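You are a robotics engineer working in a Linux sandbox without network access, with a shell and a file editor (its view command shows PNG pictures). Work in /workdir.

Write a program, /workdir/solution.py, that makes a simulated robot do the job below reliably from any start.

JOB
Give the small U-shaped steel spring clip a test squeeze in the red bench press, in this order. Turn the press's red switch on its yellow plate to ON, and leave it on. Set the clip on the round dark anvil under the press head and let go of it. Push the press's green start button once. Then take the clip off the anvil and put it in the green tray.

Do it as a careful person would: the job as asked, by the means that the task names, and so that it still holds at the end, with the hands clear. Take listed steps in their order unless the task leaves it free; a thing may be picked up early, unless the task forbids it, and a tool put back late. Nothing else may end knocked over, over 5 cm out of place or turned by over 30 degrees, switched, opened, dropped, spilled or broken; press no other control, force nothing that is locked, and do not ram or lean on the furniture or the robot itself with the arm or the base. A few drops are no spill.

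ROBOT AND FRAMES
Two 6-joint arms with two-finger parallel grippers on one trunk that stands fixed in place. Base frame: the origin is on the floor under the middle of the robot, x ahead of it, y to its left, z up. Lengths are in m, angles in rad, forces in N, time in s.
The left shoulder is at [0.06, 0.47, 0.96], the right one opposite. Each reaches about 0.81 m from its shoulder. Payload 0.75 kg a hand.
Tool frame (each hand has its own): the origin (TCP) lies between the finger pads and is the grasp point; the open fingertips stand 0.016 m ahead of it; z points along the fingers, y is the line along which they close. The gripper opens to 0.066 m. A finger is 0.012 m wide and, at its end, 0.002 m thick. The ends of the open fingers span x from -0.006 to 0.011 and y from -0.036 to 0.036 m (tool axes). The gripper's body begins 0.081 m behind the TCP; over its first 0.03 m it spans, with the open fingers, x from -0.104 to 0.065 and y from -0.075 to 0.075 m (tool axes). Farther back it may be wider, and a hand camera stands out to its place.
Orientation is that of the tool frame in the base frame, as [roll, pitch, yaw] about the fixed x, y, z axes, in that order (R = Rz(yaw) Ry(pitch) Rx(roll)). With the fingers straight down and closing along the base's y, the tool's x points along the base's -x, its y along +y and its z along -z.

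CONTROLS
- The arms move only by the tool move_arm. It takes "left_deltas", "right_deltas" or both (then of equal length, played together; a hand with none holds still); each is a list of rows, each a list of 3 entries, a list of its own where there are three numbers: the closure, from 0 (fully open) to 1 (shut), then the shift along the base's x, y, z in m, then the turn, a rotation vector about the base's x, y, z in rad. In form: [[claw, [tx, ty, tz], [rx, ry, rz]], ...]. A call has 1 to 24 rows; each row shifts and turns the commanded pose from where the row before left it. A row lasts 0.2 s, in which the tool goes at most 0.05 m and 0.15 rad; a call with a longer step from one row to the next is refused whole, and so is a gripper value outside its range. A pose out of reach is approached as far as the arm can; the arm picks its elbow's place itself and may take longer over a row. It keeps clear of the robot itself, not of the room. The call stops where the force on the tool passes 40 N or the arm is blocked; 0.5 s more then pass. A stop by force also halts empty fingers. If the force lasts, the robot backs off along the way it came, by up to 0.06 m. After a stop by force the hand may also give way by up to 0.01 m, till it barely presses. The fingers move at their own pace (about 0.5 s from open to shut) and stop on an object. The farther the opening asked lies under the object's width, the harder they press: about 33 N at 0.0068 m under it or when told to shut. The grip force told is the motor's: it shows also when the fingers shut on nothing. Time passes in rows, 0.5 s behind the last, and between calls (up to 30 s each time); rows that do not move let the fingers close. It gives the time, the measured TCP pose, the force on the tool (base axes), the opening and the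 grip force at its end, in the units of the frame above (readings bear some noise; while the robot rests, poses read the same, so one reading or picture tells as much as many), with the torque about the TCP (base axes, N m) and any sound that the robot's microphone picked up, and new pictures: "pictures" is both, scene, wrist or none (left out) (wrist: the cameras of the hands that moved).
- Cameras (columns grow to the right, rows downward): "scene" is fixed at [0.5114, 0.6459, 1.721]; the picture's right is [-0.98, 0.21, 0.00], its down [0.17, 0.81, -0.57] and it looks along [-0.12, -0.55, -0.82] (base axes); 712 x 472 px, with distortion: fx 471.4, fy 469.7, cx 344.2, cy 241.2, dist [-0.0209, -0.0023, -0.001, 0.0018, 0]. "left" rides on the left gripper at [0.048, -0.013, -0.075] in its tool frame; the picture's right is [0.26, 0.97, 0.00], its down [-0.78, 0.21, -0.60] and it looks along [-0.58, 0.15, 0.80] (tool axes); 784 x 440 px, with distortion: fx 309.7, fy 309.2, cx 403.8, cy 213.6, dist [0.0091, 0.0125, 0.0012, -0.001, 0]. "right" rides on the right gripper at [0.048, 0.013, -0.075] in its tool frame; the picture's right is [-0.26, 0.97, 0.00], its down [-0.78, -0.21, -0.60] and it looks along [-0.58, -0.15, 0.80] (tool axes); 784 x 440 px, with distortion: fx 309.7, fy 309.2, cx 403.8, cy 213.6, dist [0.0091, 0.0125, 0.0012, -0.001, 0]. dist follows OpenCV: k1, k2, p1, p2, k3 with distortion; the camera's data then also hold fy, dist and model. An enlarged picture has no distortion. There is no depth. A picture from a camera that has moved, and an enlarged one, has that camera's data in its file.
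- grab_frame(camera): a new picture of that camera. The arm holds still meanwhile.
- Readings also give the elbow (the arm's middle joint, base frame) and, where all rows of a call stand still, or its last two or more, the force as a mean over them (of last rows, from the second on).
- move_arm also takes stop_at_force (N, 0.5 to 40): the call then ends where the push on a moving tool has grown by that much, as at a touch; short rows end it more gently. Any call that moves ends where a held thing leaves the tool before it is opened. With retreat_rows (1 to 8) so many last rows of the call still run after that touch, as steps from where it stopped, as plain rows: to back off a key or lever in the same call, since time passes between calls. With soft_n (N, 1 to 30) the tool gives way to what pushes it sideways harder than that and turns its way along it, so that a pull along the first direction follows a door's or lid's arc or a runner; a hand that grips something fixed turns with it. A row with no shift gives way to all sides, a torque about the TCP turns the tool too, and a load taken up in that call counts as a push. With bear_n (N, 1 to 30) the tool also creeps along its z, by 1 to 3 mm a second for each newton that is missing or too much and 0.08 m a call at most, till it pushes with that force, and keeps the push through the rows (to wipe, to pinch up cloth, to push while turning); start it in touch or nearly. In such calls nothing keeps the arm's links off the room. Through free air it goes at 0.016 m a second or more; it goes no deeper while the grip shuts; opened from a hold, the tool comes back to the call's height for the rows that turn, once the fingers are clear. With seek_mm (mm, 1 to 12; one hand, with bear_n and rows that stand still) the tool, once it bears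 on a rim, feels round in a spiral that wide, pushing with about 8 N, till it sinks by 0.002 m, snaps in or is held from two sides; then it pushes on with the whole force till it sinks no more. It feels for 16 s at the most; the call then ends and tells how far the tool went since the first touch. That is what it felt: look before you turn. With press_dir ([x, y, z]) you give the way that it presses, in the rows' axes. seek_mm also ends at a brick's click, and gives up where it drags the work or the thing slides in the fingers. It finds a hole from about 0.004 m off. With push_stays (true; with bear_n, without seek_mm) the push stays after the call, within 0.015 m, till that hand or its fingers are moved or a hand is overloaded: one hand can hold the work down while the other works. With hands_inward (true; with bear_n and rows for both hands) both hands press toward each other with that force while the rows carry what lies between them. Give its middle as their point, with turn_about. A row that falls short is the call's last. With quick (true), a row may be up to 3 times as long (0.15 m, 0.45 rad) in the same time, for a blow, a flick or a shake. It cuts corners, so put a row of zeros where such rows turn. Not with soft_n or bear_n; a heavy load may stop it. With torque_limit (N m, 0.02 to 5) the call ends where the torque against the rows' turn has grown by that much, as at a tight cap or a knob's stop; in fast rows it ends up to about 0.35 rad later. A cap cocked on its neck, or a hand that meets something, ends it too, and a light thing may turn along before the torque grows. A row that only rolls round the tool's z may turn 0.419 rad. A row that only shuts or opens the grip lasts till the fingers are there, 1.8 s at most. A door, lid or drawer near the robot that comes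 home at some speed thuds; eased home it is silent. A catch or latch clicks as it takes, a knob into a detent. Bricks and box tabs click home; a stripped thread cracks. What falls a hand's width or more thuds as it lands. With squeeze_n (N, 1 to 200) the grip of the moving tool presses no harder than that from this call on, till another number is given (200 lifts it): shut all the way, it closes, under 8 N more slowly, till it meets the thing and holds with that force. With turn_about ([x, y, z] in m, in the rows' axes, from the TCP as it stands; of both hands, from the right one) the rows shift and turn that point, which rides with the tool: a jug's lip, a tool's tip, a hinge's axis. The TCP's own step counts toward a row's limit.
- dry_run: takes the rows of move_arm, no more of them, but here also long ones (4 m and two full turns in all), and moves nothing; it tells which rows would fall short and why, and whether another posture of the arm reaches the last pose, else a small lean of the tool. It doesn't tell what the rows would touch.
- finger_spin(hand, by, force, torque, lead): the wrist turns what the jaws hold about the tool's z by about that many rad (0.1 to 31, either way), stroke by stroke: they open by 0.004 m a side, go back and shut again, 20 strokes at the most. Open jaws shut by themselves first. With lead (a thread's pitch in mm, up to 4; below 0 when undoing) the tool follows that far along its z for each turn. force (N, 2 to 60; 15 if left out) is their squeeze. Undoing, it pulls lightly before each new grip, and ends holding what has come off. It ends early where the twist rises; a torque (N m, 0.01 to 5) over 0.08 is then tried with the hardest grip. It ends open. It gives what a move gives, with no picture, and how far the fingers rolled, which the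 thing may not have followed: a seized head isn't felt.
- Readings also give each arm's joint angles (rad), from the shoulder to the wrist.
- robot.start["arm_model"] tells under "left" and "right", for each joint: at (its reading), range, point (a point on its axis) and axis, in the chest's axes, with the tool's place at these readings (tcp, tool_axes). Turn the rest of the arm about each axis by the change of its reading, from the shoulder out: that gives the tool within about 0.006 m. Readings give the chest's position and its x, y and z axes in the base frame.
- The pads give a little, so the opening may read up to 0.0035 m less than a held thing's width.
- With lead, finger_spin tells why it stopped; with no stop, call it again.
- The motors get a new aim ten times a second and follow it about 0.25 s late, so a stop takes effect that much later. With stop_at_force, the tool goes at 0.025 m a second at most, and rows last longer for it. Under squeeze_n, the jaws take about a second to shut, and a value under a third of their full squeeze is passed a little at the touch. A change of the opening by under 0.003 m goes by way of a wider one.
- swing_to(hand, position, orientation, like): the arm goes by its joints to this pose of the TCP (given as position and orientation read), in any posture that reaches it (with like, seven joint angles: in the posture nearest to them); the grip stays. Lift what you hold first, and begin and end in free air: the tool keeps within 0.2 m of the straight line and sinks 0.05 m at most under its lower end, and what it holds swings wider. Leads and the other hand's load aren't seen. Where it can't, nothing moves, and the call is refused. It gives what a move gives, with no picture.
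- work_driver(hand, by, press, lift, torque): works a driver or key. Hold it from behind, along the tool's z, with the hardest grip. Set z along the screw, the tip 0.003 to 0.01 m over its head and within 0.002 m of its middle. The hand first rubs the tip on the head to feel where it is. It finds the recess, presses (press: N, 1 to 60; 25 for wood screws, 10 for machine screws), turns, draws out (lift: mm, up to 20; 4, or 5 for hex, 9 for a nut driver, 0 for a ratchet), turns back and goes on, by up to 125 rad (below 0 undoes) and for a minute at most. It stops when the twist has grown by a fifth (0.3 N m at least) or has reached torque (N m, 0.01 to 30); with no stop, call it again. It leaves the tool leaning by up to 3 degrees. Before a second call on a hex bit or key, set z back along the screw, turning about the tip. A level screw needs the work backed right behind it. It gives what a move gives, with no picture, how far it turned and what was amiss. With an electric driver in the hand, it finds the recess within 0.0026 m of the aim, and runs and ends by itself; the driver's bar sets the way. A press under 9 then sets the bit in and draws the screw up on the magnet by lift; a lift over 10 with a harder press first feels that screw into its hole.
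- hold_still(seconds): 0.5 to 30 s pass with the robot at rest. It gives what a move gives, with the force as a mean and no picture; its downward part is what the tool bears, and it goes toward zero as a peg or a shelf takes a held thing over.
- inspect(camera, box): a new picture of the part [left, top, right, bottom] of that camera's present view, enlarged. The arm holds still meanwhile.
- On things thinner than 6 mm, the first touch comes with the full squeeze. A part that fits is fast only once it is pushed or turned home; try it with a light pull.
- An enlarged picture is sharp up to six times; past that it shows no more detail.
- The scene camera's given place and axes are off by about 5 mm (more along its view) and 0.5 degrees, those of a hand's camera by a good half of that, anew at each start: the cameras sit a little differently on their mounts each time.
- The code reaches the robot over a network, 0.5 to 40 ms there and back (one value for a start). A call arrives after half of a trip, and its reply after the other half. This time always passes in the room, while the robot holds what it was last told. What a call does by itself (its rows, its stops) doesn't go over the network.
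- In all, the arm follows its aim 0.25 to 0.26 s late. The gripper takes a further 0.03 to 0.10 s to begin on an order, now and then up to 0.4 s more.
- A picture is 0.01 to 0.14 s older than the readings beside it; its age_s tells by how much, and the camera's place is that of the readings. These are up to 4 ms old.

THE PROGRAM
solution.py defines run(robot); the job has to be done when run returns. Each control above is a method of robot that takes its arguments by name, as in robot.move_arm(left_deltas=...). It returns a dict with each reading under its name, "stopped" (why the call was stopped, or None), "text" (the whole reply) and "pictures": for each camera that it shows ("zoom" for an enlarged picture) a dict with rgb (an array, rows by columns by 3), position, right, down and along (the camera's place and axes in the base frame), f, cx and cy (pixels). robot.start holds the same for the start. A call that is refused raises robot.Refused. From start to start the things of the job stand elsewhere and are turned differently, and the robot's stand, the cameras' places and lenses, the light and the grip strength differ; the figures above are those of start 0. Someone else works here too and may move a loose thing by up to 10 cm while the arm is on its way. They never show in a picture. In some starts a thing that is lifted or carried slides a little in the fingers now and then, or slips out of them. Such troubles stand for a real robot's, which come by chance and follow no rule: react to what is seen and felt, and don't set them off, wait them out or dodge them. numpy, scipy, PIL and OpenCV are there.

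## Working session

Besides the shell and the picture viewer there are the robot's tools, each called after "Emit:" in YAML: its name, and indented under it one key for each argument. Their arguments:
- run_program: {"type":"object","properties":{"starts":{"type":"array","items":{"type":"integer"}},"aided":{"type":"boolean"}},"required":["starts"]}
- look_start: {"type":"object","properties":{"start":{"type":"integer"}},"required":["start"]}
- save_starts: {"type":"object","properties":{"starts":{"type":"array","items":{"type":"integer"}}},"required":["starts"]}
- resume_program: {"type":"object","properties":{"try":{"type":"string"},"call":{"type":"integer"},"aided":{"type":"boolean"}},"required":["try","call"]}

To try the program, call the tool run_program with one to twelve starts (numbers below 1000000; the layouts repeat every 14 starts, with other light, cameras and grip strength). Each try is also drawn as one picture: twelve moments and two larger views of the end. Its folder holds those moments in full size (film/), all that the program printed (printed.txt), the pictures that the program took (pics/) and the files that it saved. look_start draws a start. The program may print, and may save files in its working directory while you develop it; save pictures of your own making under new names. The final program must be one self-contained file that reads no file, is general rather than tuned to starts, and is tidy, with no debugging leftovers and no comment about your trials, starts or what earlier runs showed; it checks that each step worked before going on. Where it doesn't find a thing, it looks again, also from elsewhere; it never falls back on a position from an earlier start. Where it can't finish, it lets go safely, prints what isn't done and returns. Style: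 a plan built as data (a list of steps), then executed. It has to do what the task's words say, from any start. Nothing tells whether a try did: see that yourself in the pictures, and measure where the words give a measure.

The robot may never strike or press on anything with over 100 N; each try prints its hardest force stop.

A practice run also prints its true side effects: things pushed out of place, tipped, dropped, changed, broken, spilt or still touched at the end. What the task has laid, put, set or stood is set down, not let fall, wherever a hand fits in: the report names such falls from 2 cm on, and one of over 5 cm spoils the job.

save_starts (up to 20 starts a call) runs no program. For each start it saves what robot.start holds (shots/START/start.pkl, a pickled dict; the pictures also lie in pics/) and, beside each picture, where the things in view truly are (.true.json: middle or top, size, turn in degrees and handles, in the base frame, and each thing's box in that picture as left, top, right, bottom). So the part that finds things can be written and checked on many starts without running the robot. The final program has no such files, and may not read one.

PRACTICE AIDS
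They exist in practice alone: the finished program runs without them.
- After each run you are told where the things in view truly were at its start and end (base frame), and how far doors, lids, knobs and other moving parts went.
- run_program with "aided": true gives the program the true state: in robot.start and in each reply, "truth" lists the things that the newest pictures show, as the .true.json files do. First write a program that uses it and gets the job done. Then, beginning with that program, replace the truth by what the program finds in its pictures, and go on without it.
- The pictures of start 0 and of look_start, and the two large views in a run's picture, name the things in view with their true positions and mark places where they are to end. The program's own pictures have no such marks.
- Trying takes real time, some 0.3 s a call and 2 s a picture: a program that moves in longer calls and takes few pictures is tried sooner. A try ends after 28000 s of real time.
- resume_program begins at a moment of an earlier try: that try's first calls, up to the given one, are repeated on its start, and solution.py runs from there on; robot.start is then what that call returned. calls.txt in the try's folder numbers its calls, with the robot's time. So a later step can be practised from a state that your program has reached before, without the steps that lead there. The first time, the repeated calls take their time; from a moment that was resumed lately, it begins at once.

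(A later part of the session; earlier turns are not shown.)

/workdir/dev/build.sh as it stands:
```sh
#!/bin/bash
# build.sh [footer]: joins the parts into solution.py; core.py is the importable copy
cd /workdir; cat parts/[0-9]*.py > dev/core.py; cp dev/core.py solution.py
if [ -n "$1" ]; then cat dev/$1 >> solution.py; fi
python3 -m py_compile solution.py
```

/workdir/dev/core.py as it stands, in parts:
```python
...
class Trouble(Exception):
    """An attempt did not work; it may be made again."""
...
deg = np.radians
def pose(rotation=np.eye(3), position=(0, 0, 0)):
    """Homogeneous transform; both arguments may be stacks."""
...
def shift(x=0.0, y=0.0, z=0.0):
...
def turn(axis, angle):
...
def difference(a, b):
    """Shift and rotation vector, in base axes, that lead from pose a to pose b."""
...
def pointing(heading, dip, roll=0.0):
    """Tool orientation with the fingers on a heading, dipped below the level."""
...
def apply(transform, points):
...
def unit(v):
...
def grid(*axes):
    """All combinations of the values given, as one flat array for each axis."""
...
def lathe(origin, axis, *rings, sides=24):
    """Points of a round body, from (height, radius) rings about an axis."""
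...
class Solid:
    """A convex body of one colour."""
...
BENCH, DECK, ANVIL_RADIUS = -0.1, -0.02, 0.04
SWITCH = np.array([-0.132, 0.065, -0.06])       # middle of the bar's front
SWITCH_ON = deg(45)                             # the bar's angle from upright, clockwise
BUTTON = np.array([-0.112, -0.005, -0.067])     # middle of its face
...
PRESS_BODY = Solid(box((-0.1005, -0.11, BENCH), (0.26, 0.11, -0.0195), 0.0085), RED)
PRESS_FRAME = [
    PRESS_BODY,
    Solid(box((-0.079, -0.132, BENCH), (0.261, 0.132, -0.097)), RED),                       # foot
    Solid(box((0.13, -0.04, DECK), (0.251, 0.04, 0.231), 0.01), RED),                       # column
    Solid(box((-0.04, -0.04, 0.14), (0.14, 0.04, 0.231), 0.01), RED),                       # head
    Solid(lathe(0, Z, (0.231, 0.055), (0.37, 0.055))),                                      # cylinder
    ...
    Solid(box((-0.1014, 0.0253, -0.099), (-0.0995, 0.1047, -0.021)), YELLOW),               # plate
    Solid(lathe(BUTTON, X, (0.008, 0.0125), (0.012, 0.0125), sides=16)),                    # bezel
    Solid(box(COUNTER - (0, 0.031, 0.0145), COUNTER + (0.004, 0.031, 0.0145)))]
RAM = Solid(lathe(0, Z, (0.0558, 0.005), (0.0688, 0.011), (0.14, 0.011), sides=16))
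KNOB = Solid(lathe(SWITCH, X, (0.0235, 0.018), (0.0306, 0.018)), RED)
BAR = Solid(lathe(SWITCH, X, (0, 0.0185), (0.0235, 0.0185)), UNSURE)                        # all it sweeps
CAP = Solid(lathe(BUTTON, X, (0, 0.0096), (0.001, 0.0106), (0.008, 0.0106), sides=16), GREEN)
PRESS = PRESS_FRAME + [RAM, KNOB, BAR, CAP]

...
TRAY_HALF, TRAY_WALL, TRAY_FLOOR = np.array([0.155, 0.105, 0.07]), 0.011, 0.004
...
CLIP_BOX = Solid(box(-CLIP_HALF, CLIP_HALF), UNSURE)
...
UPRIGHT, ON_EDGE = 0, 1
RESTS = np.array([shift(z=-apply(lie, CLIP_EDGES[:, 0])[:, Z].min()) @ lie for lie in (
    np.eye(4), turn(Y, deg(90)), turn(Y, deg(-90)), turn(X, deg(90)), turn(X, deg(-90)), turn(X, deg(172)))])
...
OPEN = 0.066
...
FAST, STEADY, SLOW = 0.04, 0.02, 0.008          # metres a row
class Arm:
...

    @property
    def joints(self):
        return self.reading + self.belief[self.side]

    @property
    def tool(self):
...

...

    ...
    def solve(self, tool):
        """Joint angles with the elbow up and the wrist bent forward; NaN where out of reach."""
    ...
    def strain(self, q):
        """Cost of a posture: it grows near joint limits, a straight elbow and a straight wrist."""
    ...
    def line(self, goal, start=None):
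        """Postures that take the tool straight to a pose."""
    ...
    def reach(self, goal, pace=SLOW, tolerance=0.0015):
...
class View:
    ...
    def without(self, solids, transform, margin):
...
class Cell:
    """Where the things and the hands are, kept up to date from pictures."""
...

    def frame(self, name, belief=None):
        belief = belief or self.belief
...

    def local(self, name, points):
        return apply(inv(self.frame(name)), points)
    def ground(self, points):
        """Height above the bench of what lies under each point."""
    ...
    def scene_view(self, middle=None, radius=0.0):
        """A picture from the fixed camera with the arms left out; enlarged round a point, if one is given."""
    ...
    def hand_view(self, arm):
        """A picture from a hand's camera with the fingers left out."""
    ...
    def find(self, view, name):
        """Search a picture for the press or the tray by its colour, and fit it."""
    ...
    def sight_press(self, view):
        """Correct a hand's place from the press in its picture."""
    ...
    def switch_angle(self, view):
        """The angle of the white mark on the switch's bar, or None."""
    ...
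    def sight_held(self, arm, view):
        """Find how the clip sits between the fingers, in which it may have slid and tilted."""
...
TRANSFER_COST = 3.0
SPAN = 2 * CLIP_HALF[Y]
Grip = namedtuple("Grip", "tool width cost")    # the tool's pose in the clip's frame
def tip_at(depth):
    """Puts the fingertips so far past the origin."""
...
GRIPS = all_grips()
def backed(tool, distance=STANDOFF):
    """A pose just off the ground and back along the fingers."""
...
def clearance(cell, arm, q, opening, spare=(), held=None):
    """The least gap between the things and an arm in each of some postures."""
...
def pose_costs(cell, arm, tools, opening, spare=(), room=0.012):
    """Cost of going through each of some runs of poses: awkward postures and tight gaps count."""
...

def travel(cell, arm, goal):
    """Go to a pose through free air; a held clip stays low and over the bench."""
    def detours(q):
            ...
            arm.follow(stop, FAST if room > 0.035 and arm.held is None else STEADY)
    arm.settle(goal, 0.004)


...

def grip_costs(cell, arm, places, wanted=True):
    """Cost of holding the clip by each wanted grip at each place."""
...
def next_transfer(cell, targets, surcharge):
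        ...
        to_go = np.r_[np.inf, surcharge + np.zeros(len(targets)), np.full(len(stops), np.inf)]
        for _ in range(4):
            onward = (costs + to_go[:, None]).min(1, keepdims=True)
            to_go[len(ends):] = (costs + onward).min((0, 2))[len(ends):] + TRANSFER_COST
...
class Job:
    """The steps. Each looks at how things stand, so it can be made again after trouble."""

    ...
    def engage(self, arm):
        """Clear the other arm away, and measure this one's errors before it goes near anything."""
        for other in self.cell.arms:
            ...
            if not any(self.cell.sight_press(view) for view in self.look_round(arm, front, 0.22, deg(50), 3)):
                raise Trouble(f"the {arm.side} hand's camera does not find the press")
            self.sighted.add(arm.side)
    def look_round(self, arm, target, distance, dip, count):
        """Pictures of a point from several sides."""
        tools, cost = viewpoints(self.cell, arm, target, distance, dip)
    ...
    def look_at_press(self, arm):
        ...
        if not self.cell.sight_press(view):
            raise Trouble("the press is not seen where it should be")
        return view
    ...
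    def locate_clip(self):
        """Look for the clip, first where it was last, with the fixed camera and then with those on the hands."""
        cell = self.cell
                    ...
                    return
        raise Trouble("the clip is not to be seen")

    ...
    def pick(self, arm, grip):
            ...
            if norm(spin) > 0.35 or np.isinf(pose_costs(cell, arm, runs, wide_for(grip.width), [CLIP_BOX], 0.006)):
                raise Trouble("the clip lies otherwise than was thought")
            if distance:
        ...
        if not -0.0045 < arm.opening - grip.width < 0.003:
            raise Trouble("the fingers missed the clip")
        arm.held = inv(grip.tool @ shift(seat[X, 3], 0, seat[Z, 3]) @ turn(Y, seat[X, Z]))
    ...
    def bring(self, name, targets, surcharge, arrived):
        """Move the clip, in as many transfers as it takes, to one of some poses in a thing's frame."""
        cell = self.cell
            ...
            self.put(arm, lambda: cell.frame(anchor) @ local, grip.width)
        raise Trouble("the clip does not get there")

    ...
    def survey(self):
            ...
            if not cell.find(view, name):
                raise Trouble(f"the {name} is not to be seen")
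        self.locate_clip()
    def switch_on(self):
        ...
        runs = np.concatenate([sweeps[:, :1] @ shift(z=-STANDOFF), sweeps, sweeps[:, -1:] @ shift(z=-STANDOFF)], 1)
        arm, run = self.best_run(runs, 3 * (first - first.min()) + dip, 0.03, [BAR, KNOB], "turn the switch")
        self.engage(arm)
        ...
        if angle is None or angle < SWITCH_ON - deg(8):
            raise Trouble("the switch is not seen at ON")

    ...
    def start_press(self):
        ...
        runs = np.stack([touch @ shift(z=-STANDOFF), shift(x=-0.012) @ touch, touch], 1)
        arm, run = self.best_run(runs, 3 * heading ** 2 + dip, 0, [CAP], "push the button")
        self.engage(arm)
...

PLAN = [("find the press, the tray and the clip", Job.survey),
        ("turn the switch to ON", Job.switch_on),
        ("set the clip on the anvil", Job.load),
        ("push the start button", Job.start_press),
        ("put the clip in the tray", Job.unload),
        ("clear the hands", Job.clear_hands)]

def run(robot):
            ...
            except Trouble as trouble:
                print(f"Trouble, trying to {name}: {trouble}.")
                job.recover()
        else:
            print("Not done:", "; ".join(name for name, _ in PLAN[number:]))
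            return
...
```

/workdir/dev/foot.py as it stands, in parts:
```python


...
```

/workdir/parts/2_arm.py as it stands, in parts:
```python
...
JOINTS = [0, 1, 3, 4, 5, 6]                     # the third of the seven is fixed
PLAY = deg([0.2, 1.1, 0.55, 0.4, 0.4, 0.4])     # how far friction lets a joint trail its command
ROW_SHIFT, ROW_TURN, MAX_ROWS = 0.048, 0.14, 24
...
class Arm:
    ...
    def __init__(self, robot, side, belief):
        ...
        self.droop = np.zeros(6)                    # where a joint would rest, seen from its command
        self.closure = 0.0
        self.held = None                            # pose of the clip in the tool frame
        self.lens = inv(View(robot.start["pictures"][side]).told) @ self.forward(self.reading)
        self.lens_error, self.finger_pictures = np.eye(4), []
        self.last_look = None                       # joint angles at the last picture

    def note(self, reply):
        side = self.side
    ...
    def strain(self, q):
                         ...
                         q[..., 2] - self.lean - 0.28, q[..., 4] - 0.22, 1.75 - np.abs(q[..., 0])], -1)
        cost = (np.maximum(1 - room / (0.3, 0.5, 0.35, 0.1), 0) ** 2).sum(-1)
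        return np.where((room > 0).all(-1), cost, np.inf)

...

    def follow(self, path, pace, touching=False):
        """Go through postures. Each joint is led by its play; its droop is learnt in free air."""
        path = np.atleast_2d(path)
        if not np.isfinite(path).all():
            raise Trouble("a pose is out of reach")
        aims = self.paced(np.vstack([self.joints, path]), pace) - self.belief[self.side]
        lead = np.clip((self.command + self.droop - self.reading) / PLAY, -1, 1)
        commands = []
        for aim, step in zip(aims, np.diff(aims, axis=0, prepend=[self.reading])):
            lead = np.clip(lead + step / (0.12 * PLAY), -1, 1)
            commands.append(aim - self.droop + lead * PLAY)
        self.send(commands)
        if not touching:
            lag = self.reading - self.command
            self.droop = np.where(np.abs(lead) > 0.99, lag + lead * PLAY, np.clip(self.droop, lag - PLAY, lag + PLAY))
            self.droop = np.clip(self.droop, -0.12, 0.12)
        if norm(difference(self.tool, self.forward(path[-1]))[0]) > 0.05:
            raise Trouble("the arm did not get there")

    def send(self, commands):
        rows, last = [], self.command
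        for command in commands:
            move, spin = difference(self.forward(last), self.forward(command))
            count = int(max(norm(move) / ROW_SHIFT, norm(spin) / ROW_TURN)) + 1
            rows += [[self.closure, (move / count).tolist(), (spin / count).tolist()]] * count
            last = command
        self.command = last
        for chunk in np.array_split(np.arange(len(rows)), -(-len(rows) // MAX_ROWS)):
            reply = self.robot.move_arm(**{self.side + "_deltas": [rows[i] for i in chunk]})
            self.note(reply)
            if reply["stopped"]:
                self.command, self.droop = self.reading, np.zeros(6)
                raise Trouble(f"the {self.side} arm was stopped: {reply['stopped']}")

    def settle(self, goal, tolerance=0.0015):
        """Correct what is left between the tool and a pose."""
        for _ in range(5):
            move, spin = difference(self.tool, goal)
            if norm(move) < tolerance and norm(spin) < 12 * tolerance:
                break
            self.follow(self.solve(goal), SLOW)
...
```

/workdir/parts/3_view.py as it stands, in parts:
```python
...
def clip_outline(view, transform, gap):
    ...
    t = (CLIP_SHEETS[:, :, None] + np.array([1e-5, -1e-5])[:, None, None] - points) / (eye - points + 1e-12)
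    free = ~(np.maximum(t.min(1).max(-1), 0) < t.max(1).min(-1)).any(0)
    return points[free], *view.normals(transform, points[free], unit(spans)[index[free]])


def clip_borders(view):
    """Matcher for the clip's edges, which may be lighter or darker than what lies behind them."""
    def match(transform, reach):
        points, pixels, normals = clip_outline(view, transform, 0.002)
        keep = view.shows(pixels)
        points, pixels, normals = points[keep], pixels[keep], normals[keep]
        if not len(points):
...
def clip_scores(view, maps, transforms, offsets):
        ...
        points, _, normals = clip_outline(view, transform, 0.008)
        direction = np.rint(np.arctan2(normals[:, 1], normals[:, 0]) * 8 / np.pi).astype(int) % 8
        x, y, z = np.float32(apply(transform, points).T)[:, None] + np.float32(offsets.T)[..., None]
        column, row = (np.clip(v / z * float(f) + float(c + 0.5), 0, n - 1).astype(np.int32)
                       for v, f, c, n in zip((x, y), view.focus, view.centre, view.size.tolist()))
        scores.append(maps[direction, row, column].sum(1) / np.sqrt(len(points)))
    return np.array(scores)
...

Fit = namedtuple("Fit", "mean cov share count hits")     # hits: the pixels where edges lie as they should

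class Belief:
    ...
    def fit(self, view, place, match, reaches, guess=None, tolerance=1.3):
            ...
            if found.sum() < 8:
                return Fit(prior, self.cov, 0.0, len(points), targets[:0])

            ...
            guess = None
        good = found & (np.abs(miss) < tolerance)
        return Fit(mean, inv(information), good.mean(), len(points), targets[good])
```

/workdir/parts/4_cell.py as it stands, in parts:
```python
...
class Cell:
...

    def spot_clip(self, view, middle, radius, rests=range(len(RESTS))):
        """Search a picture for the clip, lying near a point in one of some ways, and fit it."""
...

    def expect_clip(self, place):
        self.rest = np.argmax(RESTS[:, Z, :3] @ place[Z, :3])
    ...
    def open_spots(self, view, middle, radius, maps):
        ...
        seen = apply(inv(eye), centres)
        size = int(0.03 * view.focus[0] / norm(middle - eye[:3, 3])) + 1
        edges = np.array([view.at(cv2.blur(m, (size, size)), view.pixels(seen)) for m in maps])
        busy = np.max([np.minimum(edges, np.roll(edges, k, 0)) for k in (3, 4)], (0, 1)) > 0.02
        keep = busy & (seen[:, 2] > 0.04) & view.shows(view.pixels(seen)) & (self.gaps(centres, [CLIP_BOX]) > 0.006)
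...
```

```bash
cd /workdir && python3 - <<'E'
import re
def sub(path, old, new, n=1):
    s=open(path).read(); assert s.count(old)>=1, (path, old[:60]); open(path,'w').write(s.replace(old,new) if n==0 else s.replace(old,new,n))
p='parts/2_arm.py'
sub(p,"PLAY = deg([0.2, 1.1, 0.55, 0.4, 0.4, 0.4])     # how far friction lets a joint trail its command",
      "PLAY = deg([0.15, 0.8, 0.45, 0.22, 0.22, 0.2])  # about how far friction lets a joint trail its command")
sub(p,"""        self.closure = 0.0
        self.held = None                            # pose of the clip in the tool frame
""","""        self.play = PLAY
        self.closure = 0.0
        self.held, self.width = None, 0.0           # pose of the clip in the tool frame, and its width there
        self.sore = []                              # postures in which there was trouble
""")
sub(p,"""        cost = (np.maximum(1 - room / (0.3, 0.5, 0.35, 0.1), 0) ** 2).sum(-1)
""","""        cost = (np.maximum(1 - room / (0.3, 0.5, 0.55, 0.1), 0) ** 2 * (1, 1, 3, 1)).sum(-1)
        cost = cost + sum(np.exp(-((q - sore) ** 2).sum(-1) / 0.1) for sore in self.sore)
""")
s=open(p).read()
a=s.index("    def follow(self"); b=s.index("    def settle(self")
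s=s[:a]+'''    def follow(self, path, pace, touching=False):
        """Go through postures. Each joint is led by its play; play and droop are learnt in free air."""
        path = np.atleast_2d(path)
        if not np.isfinite(path).all():
            raise Trouble("a pose is out of reach")
        aims = self.paced(np.vstack([self.joints, path]), pace) - self.belief[self.side]
        short, old_lag = np.abs(aims - self.reading).max() < 0.05, self.reading - self.command
        lead = old_lead = np.clip((self.droop - old_lag) / self.play, -1, 1)
        commands = []
        for aim, step in zip(aims, np.diff(aims, axis=0, prepend=[self.reading])):
            lead = np.clip(lead + step / (0.12 * PLAY), -1, 1)
            commands.append(aim - self.droop + lead * self.play)
        self.send(commands)
        if not touching:
            lag = self.reading - self.command
            play = np.clip((old_lag - lag) / (lead - old_lead + 1e-9), 0.6 * PLAY, 1.6 * PLAY)
            self.play = np.where(short & (np.abs(lead - old_lead) > 1.5), play, self.play)
            droop = np.clip(self.droop, lag - self.play, lag + self.play)
            self.droop = np.clip(np.where(np.abs(lead) > 0.99, lag + lead * self.play, droop), -0.12, 0.12)
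        if norm(difference(self.tool, self.forward(path[-1]))[0]) > 0.05:
            raise Trouble("the arm did not get there")

    def send(self, commands):
        rows, last = [], self.command
        for command in commands:
            move, spin = difference(self.forward(last), self.forward(command))
            count = int(max(norm(move) / ROW_SHIFT, norm(spin) / ROW_TURN)) + 1
            rows += [[self.closure, (move / count).tolist(), (spin / count).tolist()]] * count
            last = command
        self.command = last
        for chunk in np.array_split(np.arange(len(rows)), -(-len(rows) // MAX_ROWS)):
            reply = self.robot.move_arm(**{self.side + "_deltas": [rows[i] for i in chunk]})
            self.note(reply)
            self.sounds += [reply["heard"]] if reply.get("heard") else []
            if reply["stopped"]:
                self.command, self.droop = self.reading, np.zeros(6)
                raise Trouble(f"the {self.side} arm was {reply['stopped']}")
            if self.held is not None and not self.grips(self.width):
                raise Trouble("the clip has slipped")

    def grips(self, width):
        return -0.005 < self.opening - width < 0.004

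'''+s[b:]
s=s.replace("""        self.last_look = None                       # joint angles at the last picture
""","""        self.last_look = None                       # joint angles at the last picture
        self.sounds = []
""")
s=s.replace("for _ in range(5):\n            move, spin = difference(self.tool, goal)","for _ in range(4):\n            move, spin = difference(self.tool, goal)")
open(p,'w').write(s)

p='parts/3_view.py'
sub(p,"""    free = ~(np.maximum(t.min(1).max(-1), 0) < t.max(1).min(-1)).any(0)
    return points[free], *view.normals(transform, points[free], unit(spans)[index[free]])
""","""    free = ~(np.maximum(t.min(1).max(-1), 0) < t.max(1).min(-1)).any(0)
    points, (pixels, normals) = points[free], view.normals(transform, points[free], unit(spans)[index[free]])
    cells = np.rint(pixels * norm(eye) / (0.8 * gap * view.focus)) @ (8, 80000) + octant(normals)
    apart = np.unique(cells, return_index=True)[1]
    return points[apart], pixels[apart], normals[apart]


def octant(normals):
    return np.rint(np.arctan2(normals[:, 1], normals[:, 0]) * 8 / np.pi).astype(int) % 8
""")
sub(p,"""        direction = np.rint(np.arctan2(normals[:, 1], normals[:, 0]) * 8 / np.pi).astype(int) % 8
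""","")
sub(p,"maps[direction, row, column]","maps[octant(normals), row, column]")
sub(p,"""Fit = namedtuple("Fit", "mean cov share count hits")     # hits: the pixels where edges lie as they should""",
      """Fit = namedtuple("Fit", "mean cov share count")     # the share of so many edge points that lie as they should""")
sub(p,"return Fit(prior, self.cov, 0.0, len(points), targets[:0])","return Fit(prior, self.cov, 0.0, len(points))")
sub(p,"""        good = found & (np.abs(miss) < tolerance)
        return Fit(mean, inv(information), good.mean(), len(points), targets[good])""",
"""        return Fit(mean, inv(information), (found & (np.abs(miss) < tolerance)).mean(), len(points))""")

p='parts/4_cell.py'
s=open(p).read()
a=s.index("    def spot_clip(self"); b=s.index("    def expect_clip(self")
s=s[:a]+'''    def spot_clip(self, view, middle, radius):
        """Search a picture for the clip, lying in any way near a point, and fit it."""
        eye = view.eye(self.belief)
        maps = edge_maps(view, 0.0025 * view.focus[0] / norm(middle - eye[:3, 3]))
        rest, yaw = grid(range(len(RESTS)), deg(np.arange(0, 360, 12)))
        spots = self.open_spots(view, middle, radius, maps)
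        tiles = np.unique(np.floor((spots - middle) / TILE + 0.5), axis=0, return_inverse=True)[1].ravel()
        guesses = []
        for tile in set(tiles):
            group = spots[tiles == tile]
            transforms = inv(eye) @ pose(position=group.mean(0)) @ turn(Z, yaw) @ RESTS[rest]
            scores = clip_scores(view, maps, transforms, (group - group.mean(0)) @ eye[:3, :3])
            guesses += [(scores[i].max(), rest[i], group[scores[i].argmax()], yaw[i])
                        for i in np.argsort(-scores.max(1))[:12]]
        x, y, angle = self.belief["clip"]
        if norm(middle[:2] - (x, y)) < radius:
            spot = np.array([x, y, self.bench + self.support])
            guesses += [(np.inf, self.rest, spot, angle), (np.inf, self.rest, spot, angle + np.pi)]
        before, fits = (self.rest, self.support), []
        for _, self.rest, spot, angle in distinct(guesses, 10):
            self.support = spot[2] - self.bench
            belief = self.belief.restarted("clip", (*spot[:2], angle), LOOSE)
            fits.append((*fit_clip(belief, view, self.placer(view, "clip")), self.rest, self.support))
        quality, fit, self.rest, self.support = max(fits, key=lambda f: f[0], default=(0, None, *before))
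        self.quality = (round(quality, 2), fit and round(fit.share, 2), fit and fit.count)
        if quality < 0.25 or fit.share < 0.55:
            self.rest, self.support = before
            self.known.discard("clip")
            return False
        self.belief.adopt(fit)
        self.known.add("clip")
        return True

'''+s[b:]
s=s.replace("size = int(0.03 * view.focus[0] / norm(middle - eye[:3, 3])) + 1","size = int(0.05 * view.focus[0] / norm(middle - eye[:3, 3])) + 1")
s=s.replace("for k in (3, 4)], (0, 1)) > 0.02","for k in (3, 4)], (0, 1)) > 0.01")
open(p,'w').write(s)
E
sed -i 's/ok=c.spot_clip(v,\*rec\[.args.\])/ok=c.spot_clip(v,*rec["args"][:2])/' dev/replay.py
export OMP_NUM_THREADS=1; bash dev/build.sh && python3 dev/replay.py 009_start1:4,5,10; cat dev/t3.py
```

```text
4 clip True q 0.54 0.75 153 grain 1.0 [325.2 198.4  40.8]
5 clip True q 0.57 0.76 157 grain 1.0 [325.4 197.6 401.3]
10 clip True q 0.83 0.83 192 grain 1.4 [320.7 191.1 401.1]
from t1 import *
from dr import *
for i,run in ((8,'003_start8'),(16,'003_start16'),(18,'003_start18'),(15,'002_start15')):
    c=Cell(R(pickle.load(open(f'shots/{i}/start.pkl','rb')))); T=truth(i); v=c.scene_view(); c.find(v,'press'); c.find(v,'tray')
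    o=pickle.load(open(f'runs/{run}/out.pkl','rb')); t=[x for x in o[2]['truth'] if x['name'].startswith('u-')][0]
    for z,d,r in ((c.robot.start['pictures']['scene'],0,.15),(o[2]['pictures']['zoom'],0,.15),(o[2]['pictures']['zoom'],0.001,.02),(o[1]['pictures']['zoom'],-0.25,0.12),(o[0]['pictures']['zoom'],-0.25,0.12)):
        c.robot.inspect=lambda **k:{'pictures':{'zoom':z}}
        m=np.array(t['centre'])+[0,d,0]; v=c.scene_view(m,0.1); t0=time.time(); ok=c.spot_clip(v,m,r)
        print(i,d,ok,'q %.2f %.2f %d'%tuple(x or 0 for x in c.quality),'grain %.1f'%v.grain,c.rest,(c.frame('clip')[:3,3]-t['centre'])*1e3,'%.1f'%((np.degrees(c.belief['clip'][2])-t['yaw']+180)%360-180),'t %.1f'%(time.time()-t0))
```

```bash
cd /workdir && python3 - <<'E'
p='parts/5_plan.py'
s=open(p).read()
s=s.replace("""def travel(cell, arm, goal):
""","""def travel(cell, arm, goal, tolerance=0.006):
""").replace("    arm.settle(goal, 0.004)\n","    arm.settle(goal, tolerance)\n")
a=s.index("def grip_costs(")
s=s[:a]+'''def grip_costs(cell, arm, places, grips, wanted=True):
    """Cost of holding the clip by each wanted grip at each place."""
    tools = places[:, None] @ grips.tool
    cost = np.full(tools.shape[:2], np.inf)
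    under_ram = (norm(cell.local("press", places[:, :3, 3])[:, :2], axis=1) < 0.02) & (places[:, Z, Z] > 0.9)
    for width in set(grips.width):
        keep = (tools[..., Z, Z] < -0.3) & (np.abs(tools[..., Z, Y]) < 0.2) & (grips.width == width) & wanted
        if width < SPAN:
            keep[under_ram] = False             # only the gap between the legs may pass under the ram
        runs = np.stack([tools[keep], backed(tools[keep], 0.025), backed(tools[keep])], 1)
        cost[keep] = pose_costs(cell, arm, runs, wide_for(width), [CLIP_BOX])
    return cost + grips.cost / 2


def wide_for(width):
    return min(width + 0.0225, OPEN)


def alike(place, other):
    """A pose of the clip, or the same with its legs swapped: whichever is turned more like another."""
    return place if place[:3, Y] @ other[:3, Y] > 0 else place @ turn(Z, np.pi)


def next_transfer(cell, targets, surcharge):
    """The arm, grip and place that begin the cheapest chain of transfers from where the clip is to a target."""
    holder, grips = cell.holder, GRIPS
    if holder:
        grips = Grip(*(np.concatenate([a, [b]]) for a, b in zip(GRIPS, (inv(holder.held), holder.width, 0))))
        only_last = np.r_[np.full(len(GRIPS.cost), np.inf), 0]
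        first = np.array([[only_last + (0 if arm is holder else np.inf)] for arm in cell.arms])
    else:
        first = np.array([grip_costs(cell, arm, cell.frame("clip")[None], grips) for arm in cell.arms])
    last = np.array([grip_costs(cell, arm, targets, grips) for arm in cell.arms])
    useful = np.isfinite(first).any(1) | np.isfinite(last).any(1)
    for thorough in (False, True):
        stops = placements(free_spots(cell), sorted({UPRIGHT, cell.rest, ON_EDGE}) if thorough else [UPRIGHT])
        between = [grip_costs(cell, arm, stops, grips, thorough | wanted) for arm, wanted in zip(cell.arms, useful)]
        costs = np.concatenate([last, between], 1)
        to_go = np.r_[surcharge + np.zeros(len(targets)), np.full(len(stops), np.inf)]
        for _ in range(4):
            onward = (costs + to_go[:, None]).min(1, keepdims=True)
            to_go[len(targets):] = (between + onward).min((0, 2)) + TRANSFER_COST
        total = first + costs + to_go[:, None]
        if np.isfinite(total).any():
            break
    arm, place, grip = cheapest(total, "move the clip on from where it is")
    cell.total = total.min()
    return cell.arms[arm], Grip(*(a[grip] for a in grips)), np.vstack([targets, stops])[place]


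'''
open(p,'w').write(s)

p='parts/4_cell.py'
s=open(p).read()
s=s.replace('''    def frame(self, name, belief=None):''','''    @property
    def holder(self):
        return next((arm for arm in self.arms if arm.held is not None), None)

    def frame(self, name, belief=None):''')
s=s.replace('''    def local(self, name, points):''','''    def spot(self, name):
        return self.frame(name)[:3, 3]

    def local(self, name, points):''')
open(p,'w').write(s)
E
cat > parts/6_job.py <<'E'
# ---------------------------------------------------------------- the job

ATTEMPTS = 2
# The way of the shut fingers, from the bar's middle, as they push its upper end over from OFF to ON.
SWITCH_SWEEP = np.array([(0, 0.034, 0.011), (0, 0.023, 0.014), (0, 0.018, 0.018), (0, 0.012, 0.022), (0, 0.004, 0.025),
                         (0, -0.003, 0.024), (0, -0.006, 0.022), (0, -0.009, 0.019)])


class Job:
    """The steps. Each looks at how things stand, so it can be made again after trouble."""

    def __init__(self, robot):
        self.robot, self.cell = robot, Cell(robot)
        self.sighted = set()                    # sides of the arms whose errors have been measured
        self.active = None                      # the arm at work

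    # Moving about and looking

    def park(self, arm):
        goal = pose(position=arm.shoulder + (0.18, 0, 0.21)) @ pointing(0, deg(90))
        if norm(difference(arm.tool, goal)[0]) > 0.06:
            travel(self.cell, arm, goal, 0.03)

    def engage(self, arm):
        """Clear the other arm away, and measure this one's errors before it goes near anything."""
        for other in self.cell.arms:
            if other is not arm:
                self.park(other)
        self.active = arm
        if arm.side not in self.sighted:
            front = apply(self.cell.frame("press"), [(-0.05, 0, 0)])[0]
            if not any(self.cell.sight_press(view) for view in self.look_round(arm, front, 0.22, deg(50), 3)):
                raise Trouble(f"the {arm.side} hand's camera does not find the press")
            self.sighted.add(arm.side)

    def look_round(self, arm, target, distance, dip, count):
        """Pictures of a point from several sides."""
        tools, cost = viewpoints(self.cell, arm, target, distance, dip)
        eyes = (tools @ inv(arm.lens))[:, :3, 3]
        for _ in range(count):
            if np.isfinite(cost).any():
                best = np.argmin(cost)
                travel(self.cell, arm, tools[best], 0.02)
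                yield self.cell.hand_view(arm)
                cost[norm(eyes - eyes[best], axis=1) < 0.1] = np.inf

    def look_at_press(self, arm):
        view = self.cell.hand_view(arm)
        if not self.cell.sight_press(view):
            raise Trouble("the press is not seen where it should be")
        return view

    def look_at_clip(self, arm):
        view = self.cell.hand_view(arm)
        self.cell.sight_press(view.without([CLIP_BOX], self.cell.placer(view, "clip")(self.cell.belief), 4))
        if not self.cell.spot_clip(view, self.cell.spot("clip"), 0.024):
            raise Trouble("the clip is not where it should be")

    def locate_clip(self):
        """Look for the clip, first where it was last, with the fixed camera and then with those on the hands."""
        cell = self.cell
        areas = apply(cell.frame("press"), np.stack(grid([-0.06, 0.16], np.arange(-0.22, 0.7, 0.22), [BENCH]), -1))
        last = cell.spot("clip") if cell.belief["clip"].any() else areas[2]
        areas = [last, *areas[np.argsort(norm(areas - last, axis=1))]]
        for arm in cell.arms:
            self.park(arm)
        cell.find(cell.scene_view(), "tray")
        for area in areas:
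            view = cell.scene_view(area, 0.15)
            if view and cell.spot_clip(view, area, 0.125):
                view = cell.scene_view(cell.spot("clip"), 0.05)
                if view and cell.spot_clip(view, cell.spot("clip"), 0.012):
                    return
        for area in areas:
            arm = min(cell.arms, key=lambda a: viewpoints(cell, a, area, 0.2, deg(70))[1].min())
            self.engage(arm)
            for view in self.look_round(arm, area, 0.2, deg(70), 1):
                cell.sight_press(view)
                if cell.spot_clip(view, area, 0.125):
                    return
        raise Trouble("the clip is not to be seen")

    # Working the controls

    def line_up(self, runs, surcharge, spare, what):
        """Go before the cheapest of some runs of poses, given in the press's frame; gives the arm and the run."""
        cell = self.cell
        runs = np.concatenate([backed(runs[:, :1]), runs, backed(runs[:, -1:])], 1)
        costs = [pose_costs(cell, arm, cell.frame("press") @ runs, 0, spare) + surcharge for arm in cell.arms]
        side, best = cheapest(costs, what)
        self.engage(cell.arms[side])
        travel(cell, cell.arms[side], cell.frame("press") @ runs[best, 0])
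        return cell.arms[side], runs[best]

    def push(self, arm, run):
        """Take the shut fingers through a run, and draw back."""
        run = self.cell.frame("press") @ run
        arm.grip(0)
        arm.reach(run[1])
        for tool in run[2:-1]:
            arm.follow(arm.solve(tool), SLOW, touching=True)
        arm.follow(arm.line(run[-1]), STEADY)
        arm.grip(OPEN)

    # Handling the clip

    def pick(self, arm, grip):
        cell = self.cell
        self.engage(arm)
        planned = cell.frame("clip")
        travel(cell, arm, backed(planned @ grip.tool))
        for distance in (0.03, None):
            self.look_at_clip(arm)
            found = alike(cell.frame("clip"), planned)
            goal = found @ grip.tool
            runs = np.array([[goal, backed(goal, 0.03)]])
            if (norm(difference(planned, found)[1]) > 0.35
                    or np.isinf(pose_costs(cell, arm, runs, wide_for(grip.width), [CLIP_BOX], 0.006))):
                raise Trouble("the clip lies otherwise than was thought")
            if distance:
                arm.reach(backed(goal, distance), tolerance=0.003)
        if wide_for(grip.width) < OPEN:
            arm.grip(wide_for(grip.width))
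        arm.reach(goal)
        seat = inv(goal) @ arm.tool
        arm.grip(0)
        cell.known.discard("clip")
        if not arm.grips(grip.width):
            arm.grip(wide_for(grip.width))
            raise Trouble("the fingers missed the clip")
        arm.held = inv(goal @ shift(seat[X, 3], 0, seat[Z, 3]) @ turn(Y, seat[X, Z])) @ cell.frame("clip")
        arm.width = grip.width
        arm.follow(np.vstack([arm.line(backed(goal, 0)), arm.line(backed(goal), backed(goal, 0))]), SLOW)

    def put(self, arm, anchor, place, grip):
        """Set the held clip down at a place given in a thing's frame."""
        cell = self.cell
        place = alike(place, place @ grip.tool @ arm.held)
        travel(cell, arm, backed(cell.frame(anchor) @ place @ inv(arm.held)))
        for distance in (0.025, 0):
            view = cell.hand_view(arm)
            cell.sight_held(arm, view)
            cell.sight_press(view.without([CLIP_BOX], view.tool @ arm.held, 4))
            goal = cell.frame(anchor) @ place @ inv(arm.held)
            runs = np.array([[goal, backed(goal, distance)]])
            if np.isinf(pose_costs(cell, arm, runs, wide_for(arm.width), room=0.006)):
                raise Trouble("the clip has slid too far in the fingers")
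            arm.reach(backed(goal, distance), tolerance=0.003 if distance else 0.0015)
        arm.follow(arm.line(shift(z=-0.003) @ goal), SLOW, touching=True)
        cell.expect_clip(cell.frame(anchor) @ place)
        arm.held = None
        arm.grip(wide_for(arm.width))
        arm.follow(np.vstack([arm.line(backed(goal, 0.015)), arm.line(backed(goal), backed(goal, 0.015))]), SLOW)
        if arm.closure:
            arm.grip(OPEN)
        self.look_at_clip(arm)

    def bring(self, name, targets, surcharge, arrived):
        """Move the clip, in as many transfers as it takes, to one of some poses in a thing's frame."""
        cell = self.cell
        for _ in range(6):
            if not cell.holder and "clip" not in cell.known:
                self.locate_clip()
            if not cell.holder and arrived(cell.local(name, [cell.spot("clip")])[0]):
                return
            arm, grip, place = next_transfer(cell, cell.frame(name) @ targets, surcharge)
            anchor = "tray" if cell.ground(place[None, :3, 3])[0] == TRAY_FLOOR else "press"
            place = inv(cell.frame(anchor)) @ place
            if not cell.holder:
                self.pick(arm, grip)
            self.put(arm, anchor, place, grip)
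        raise Trouble("the clip does not get there")

    # The steps

    def survey(self):
        cell = self.cell
        cell.find(cell.scene_view(), "press")
        for arm in cell.arms:
            self.park(arm)
        view = cell.scene_view()
        for name in ("press", "tray"):
            if not cell.find(view, name):
                raise Trouble(f"the {name} is not to be seen")
        self.locate_clip()

    def switch_on(self):
        def is_on():
            angle = self.cell.switch_angle(self.look_at_press(arm))
            return angle is not None and angle > SWITCH_ON - deg(8)
        heading, dip, roll = grid(deg([-20, -10, 0, 10]), deg([35, 45, 55]), [0, np.pi])
        runs = pose(position=SWITCH + SWITCH_SWEEP) @ (pointing(heading, dip, roll) @ tip_at(0.014))[:, None]
        surcharge = 4 * (heading - deg(-10)) ** 2 + 4 * (dip - deg(45)) ** 2
        arm, run = self.line_up(runs, surcharge, [BAR, KNOB], "turn the switch")
        if not is_on():
            self.push(arm, run)
            if not is_on():
                raise Trouble("the switch is not seen at ON")

    def load(self):
        targets = placements(np.zeros((1, 3)), [UPRIGHT])
        self.bring("press", targets, np.abs(targets[:, Y, X]),
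                   lambda spot: self.cell.rest == UPRIGHT and norm(spot[:2]) < 0.007)

    def start_press(self):
        heading, dip, roll = grid(deg(np.arange(-30, 31, 10)), deg([20, 25, 30, 35, 40]), [0, np.pi])
        depths = shift(x=np.array([-0.012, 0.002, 0.005, 0.008]))
        runs = depths @ pose(position=BUTTON) @ (pointing(heading, dip, roll) @ tip_at(0))[:, None]
        arm, run = self.line_up(runs, 3 * heading ** 2 + dip, [CAP, BEZEL, PRESS_BODY], "push the button")
        self.look_at_press(arm)
        self.push(arm, run)
        self.look_at_press(arm)

    def unload(self):
        spots = np.stack(grid([-0.08, -0.04, 0, 0.04, 0.08], [-0.035, 0, 0.035], [TRAY_FLOOR]), -1)
        targets = placements(spots, [UPRIGHT])
        self.bring("tray", targets, 5 * norm(targets[:, :2, 3], axis=1),
                   lambda spot: (np.abs(spot) < TRAY_HALF - TRAY_WALL).all())

    def clear_hands(self):
        for arm in self.cell.arms:
            self.park(arm)

    def recover(self):
        """After trouble: see whether the clip is still held, and draw back out of a tight place."""
        cell, arm = self.cell, self.active
        if arm is None:
            return
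        arm.sore.append(arm.joints)
        if arm.held is not None:
            place, arm.held = arm.tool @ arm.held, None
            arm.grip(0)
            if arm.grips(arm.width):
                arm.held = inv(arm.tool) @ place
            else:
                cell.expect_clip(place)
        if clearance(cell, arm, arm.joints[None], arm.opening, held=arm.held) < 0.035:
            path = arm.line(backed(arm.tool))
            arm.follow(np.vstack([arm.joints, path[np.isfinite(path).all(1)]]), SLOW)
        if arm.held is None and arm.closure:
            arm.grip(OPEN)


PLAN = [("find the press, the tray and the clip", Job.survey),
        ("turn the switch to ON", Job.switch_on),
        ("set the clip on the anvil", Job.load),
        ("push the start button", Job.start_press),
        ("put the clip in the tray", Job.unload),
        ("clear the hands", Job.clear_hands)]


def run(robot):
    job = Job(robot)
    for number, (name, step) in enumerate(PLAN):
        for attempt in range(ATTEMPTS):
            try:
                if attempt:
                    job.recover()
                step(job)
                break
            except Trouble as trouble:
                print(f"Trouble, trying to {name}: {trouble}.")
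        else:
            print("Not done:", "; ".join(name for name, _ in PLAN[number:]))
            return
    print("Done.")
E
python3 - <<'E'
p='/workdir/parts/1_shapes.py'
s=open(p).read()
s=s.replace("""    Solid(lathe(BUTTON, X, (0.008, 0.0125), (0.012, 0.0125), sides=16)),                    # bezel
""","")
s=s.replace("PRESS = PRESS_FRAME + [RAM, KNOB, BAR, CAP]","BEZEL = Solid(lathe(BUTTON, X, (0.008, 0.0125), (0.012, 0.0125), sides=16))\nPRESS = PRESS_FRAME + [RAM, KNOB, BAR, CAP, BEZEL]")
open(p,'w').write(s)
E
cat > dev/t7.py <<'E'
from t5 import *
class Stop(Exception): pass
import core
def tr(cell,arm,goal,*a):
    T=goal; print('   ',arm.side[0],'h%.0f d%.0f'%(np.degrees(np.arctan2(T[1,2],T[0,2])),np.degrees(np.arcsin(-T[2,2]))),'F' if T[2,0]>0 else 'U',np.degrees(arm.solve(T)).round(),'s%.1f'%arm.strain(arm.solve(T)),end=''); raise Stop
core.travel=tr
for i in range(14):
    c=truecell(i); j=Job.__new__(Job); j.cell=c; j.engage=lambda a:None; print(i,(c.belief['press'][:2]*100).round(),end='')
    for f in (j.switch_on,j.start_press):
        try: f()
        except Stop: pass
        except Trouble as e: print(e,end='')
    print()
E
export OMP_NUM_THREADS=1; bash dev/build.sh foot.py && python3 dev/t7.py
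```

```text
0 [ 51. -17.]    r h-10 d45 F [ 74.  23.  88. -48.  71. -79.] s0.0    r h0 d30 U [ 75.   6. 128. -76.  59. 126.] s0.0
1 [41. -2.]    l h-10 d45 F [ 86.   7. 112. -52.  61. -78.] s0.0    l h0 d30 U [ 92.  35.  79. -62.  80. 113.] s0.0
2 [ 51. -12.]    r h-10 d45 F [ 75.  32.  73. -46.  76. -83.] s0.0    r h0 d30 U [ 77.  13. 117. -73.  62. 123.] s0.0
3 [51. -7.]    l h-10 d45 U [ 72.  18.  94. -50.  55.  88.] s0.0    r h0 d30 U [ 79.  20. 106. -70.  64. 118.] s0.0
4 [ 41. -22.]    r h-10 d45 F [ 86.  11. 106. -47.  75. -66.] s0.0    r h0 d40 F [ 89. -10. 138. -57.  66. -60.] s0.0
5 [ 61. -22.]    r h-10 d45 F [ 59.  22.  90. -49.  61. -88.] s0.0    r h-10 d30 U [ 58.  11. 120. -79.  55. 122.] s0.0
6 [51. -7.]    l h-10 d45 U [ 72.  18.  94. -50.  55.  88.] s0.0    r h0 d30 U [ 79.  20. 106. -70.  64. 118.] s0.0
7 [ 51. -22.]    r h-10 d45 F [ 72.  14. 101. -50.  67. -77.] s0.0    r h0 d30 U [ 72.  -2. 138. -80.  57. 128.] s0.0
8 [56. -7.]    l h-10 d45 U [ 66.  21.  89. -48.  52.  81.] s0.0    r h0 d30 U [ 72.  22. 102. -73.  60. 115.] s0.0
9 [ 51. -12.]    r h-10 d45 F [ 75.  32.  73. -46.  76. -83.] s0.0    r h0 d30 U [ 77.  13. 117. -73.  62. 123.] s0.0
10 [ 51. -22.]    r h-10 d45 F [ 72.  14. 101. -50.  67. -77.] s0.0    r h0 d30 U [ 72.  -2. 138. -80.  57. 128.] s0.0
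11 [ 51. -17.]    r h-10 d45 F [ 74.  23.  88. -48.  71. -79.] s0.0    r h0 d30 U [ 75.   6. 128. -76.  59. 126.] s0.0
12 [ 51. -22.]    r h-10 d45 F [ 72.  14. 101. -50.  67. -77.] s0.0    r h0 d30 U [ 72.  -2. 138. -80.  57. 128.] s0.0
13 [ 51. -12.]    r h-10 d45 F [ 75.  32.  73. -46.  76. -83.] s0.0    r h0 d30 U [ 77.  13. 117. -73.  62. 123.] s0.0
```

Emit:
run_program:
  starts: [0,1]
  aided: true

```text
start 0: the program ran to its end; ended at 46 s after 32 calls; force stops 0; side effects: none; picture: runs/010_start0/film.png
truly, at the start (base frame, m): rivet press power switch middle [0.397, -0.105, 0.9], turned to 0.0 degrees (shut 0.0, open 90.0); u-shaped spacer middle [0.445, 0.052, 0.881], turned 97.0 degrees; rivet anvil top [0.51, -0.17, 0.96], turned -90.0 degrees; rivet press start button middle [0.403, -0.175, 0.893], slid to -0.0 (shut 0.0, open 0.004); kit tray top [0.636, 0.287, 0.864], turned 101.0 degrees; rivet snap middle [0.51, -0.17, 1.101], slid to 0.0 (shut 0.0, open 0.054)
truly, at the end (base frame, m): rivet press power switch middle [0.397, -0.105, 0.9], turned to 90.0 degrees (shut 0.0, open 90.0); u-shaped spacer middle [0.445, 0.052, 0.881], turned 97.0 degrees; rivet anvil top [0.51, -0.17, 0.96], turned -90.0 degrees; rivet press start button middle [0.403, -0.175, 0.893], slid to -0.0 (shut 0.0, open 0.004); kit tray top [0.636, 0.287, 0.864], turned 101.0 degrees; rivet snap middle [0.51, -0.17, 1.101], slid to 0.0 (shut 0.0, open 0.054); hinge leaves drawer middle [0.488, -0.1, 0.701], slid to 0.0 (shut 0.0, open 0.368)
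truly, parts that move: rivet press power switch turns from 0 (shut) to 90 (open) degrees: 0 at the start, 0 to 90 on the way, 90 at the end; rivet press start button slides from 0 (shut) to 4 (open) mm: -0 at the start, -0 to -0 on the way, -0 at the end; rivet snap slides from 0 (shut) to 54 (open) mm: 0 at the start, 0 to 0 on the way, 0 at the end; hinge leaves drawer slides from 0 (shut) to 368 (open) mm: 0 at the start, 0 to 0 on the way, 0 at the end; u bolts drawer slides from 0 (shut) to 368 (open) mm: 0 at the start, 0 to 0 on the way, 0 at the end
    y = copier(x, memo)
    y[deepcopy(key, memo)] = deepcopy(value, memo)
                             ~~~~~~~~^^^^^^^^^^^^^
    y = copier(memo)
TypeError: go.<locals>.Proxy.__getattr__.<locals>.call() takes 0 positional arguments but 1 was given

start 1: the program ran to its end; ended at 44 s after 28 calls; force stops 1, the hardest at 40 N; side effects: none; picture: runs/010_start1/film.png
truly, at the start (base frame, m): rivet press power switch middle [0.297, 0.045, 0.9], turned to 0.0 degrees (shut 0.0, open 90.0); u-shaped spacer middle [0.321, 0.19, 0.881], turned 40.0 degrees; rivet anvil top [0.41, -0.02, 0.96], turned -90.0 degrees; rivet press start button middle [0.303, -0.025, 0.893], slid to -0.0 (shut 0.0, open 0.004); kit tray top [0.565, 0.517, 0.864], turned -57.0 degrees; rivet snap middle [0.41, -0.02, 1.101], slid to 0.0 (shut 0.0, open 0.054)
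truly, at the end (base frame, m): rivet press power switch middle [0.297, 0.045, 0.9], turned to 90.0 degrees (shut 0.0, open 90.0); u-shaped spacer middle [0.321, 0.19, 0.881], turned 40.0 degrees; rivet anvil top [0.41, -0.02, 0.96], turned -90.0 degrees; rivet press start button middle [0.303, -0.025, 0.893], slid to -0.0 (shut 0.0, open 0.004); kit tray top [0.565, 0.517, 0.864], turned -57.0 degrees; rivet snap middle [0.41, -0.02, 1.101], slid to 0.0 (shut 0.0, open 0.054); hinge leaves drawer middle [0.388, 0.05, 0.701], slid to 0.0 (shut 0.0, open 0.368)
truly, parts that move: rivet press power switch turns from 0 (shut) to 90 (open) degrees: 0 at the start, 0 to 90 on the way, 90 at the end; rivet press start button slides from 0 (shut) to 4 (open) mm: -0 at the start, -0 to -0 on the way, -0 at the end; rivet snap slides from 0 (shut) to 54 (open) mm: 0 at the start, 0 to 0 on the way, 0 at the end; hinge leaves drawer slides from 0 (shut) to 368 (open) mm: 0 at the start, 0 to 0 on the way, 0 at the end
Trouble, trying to turn the switch to ON: the left arm was stopped in row 2 (left hand): the force on the tool passed its limit at 40 N (the readings are from after the stop); the commanded pose is now the measured one.
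    y = copier(x, memo)
    y[deepcopy(key, memo)] = deepcopy(value, memo)
                             ~~~~~~~~^^^^^^^^^^^^^
    y = copier(memo)
TypeError: go.<locals>.Proxy.__getattr__.<locals>.call() takes 0 positional arguments but 1 was given
```

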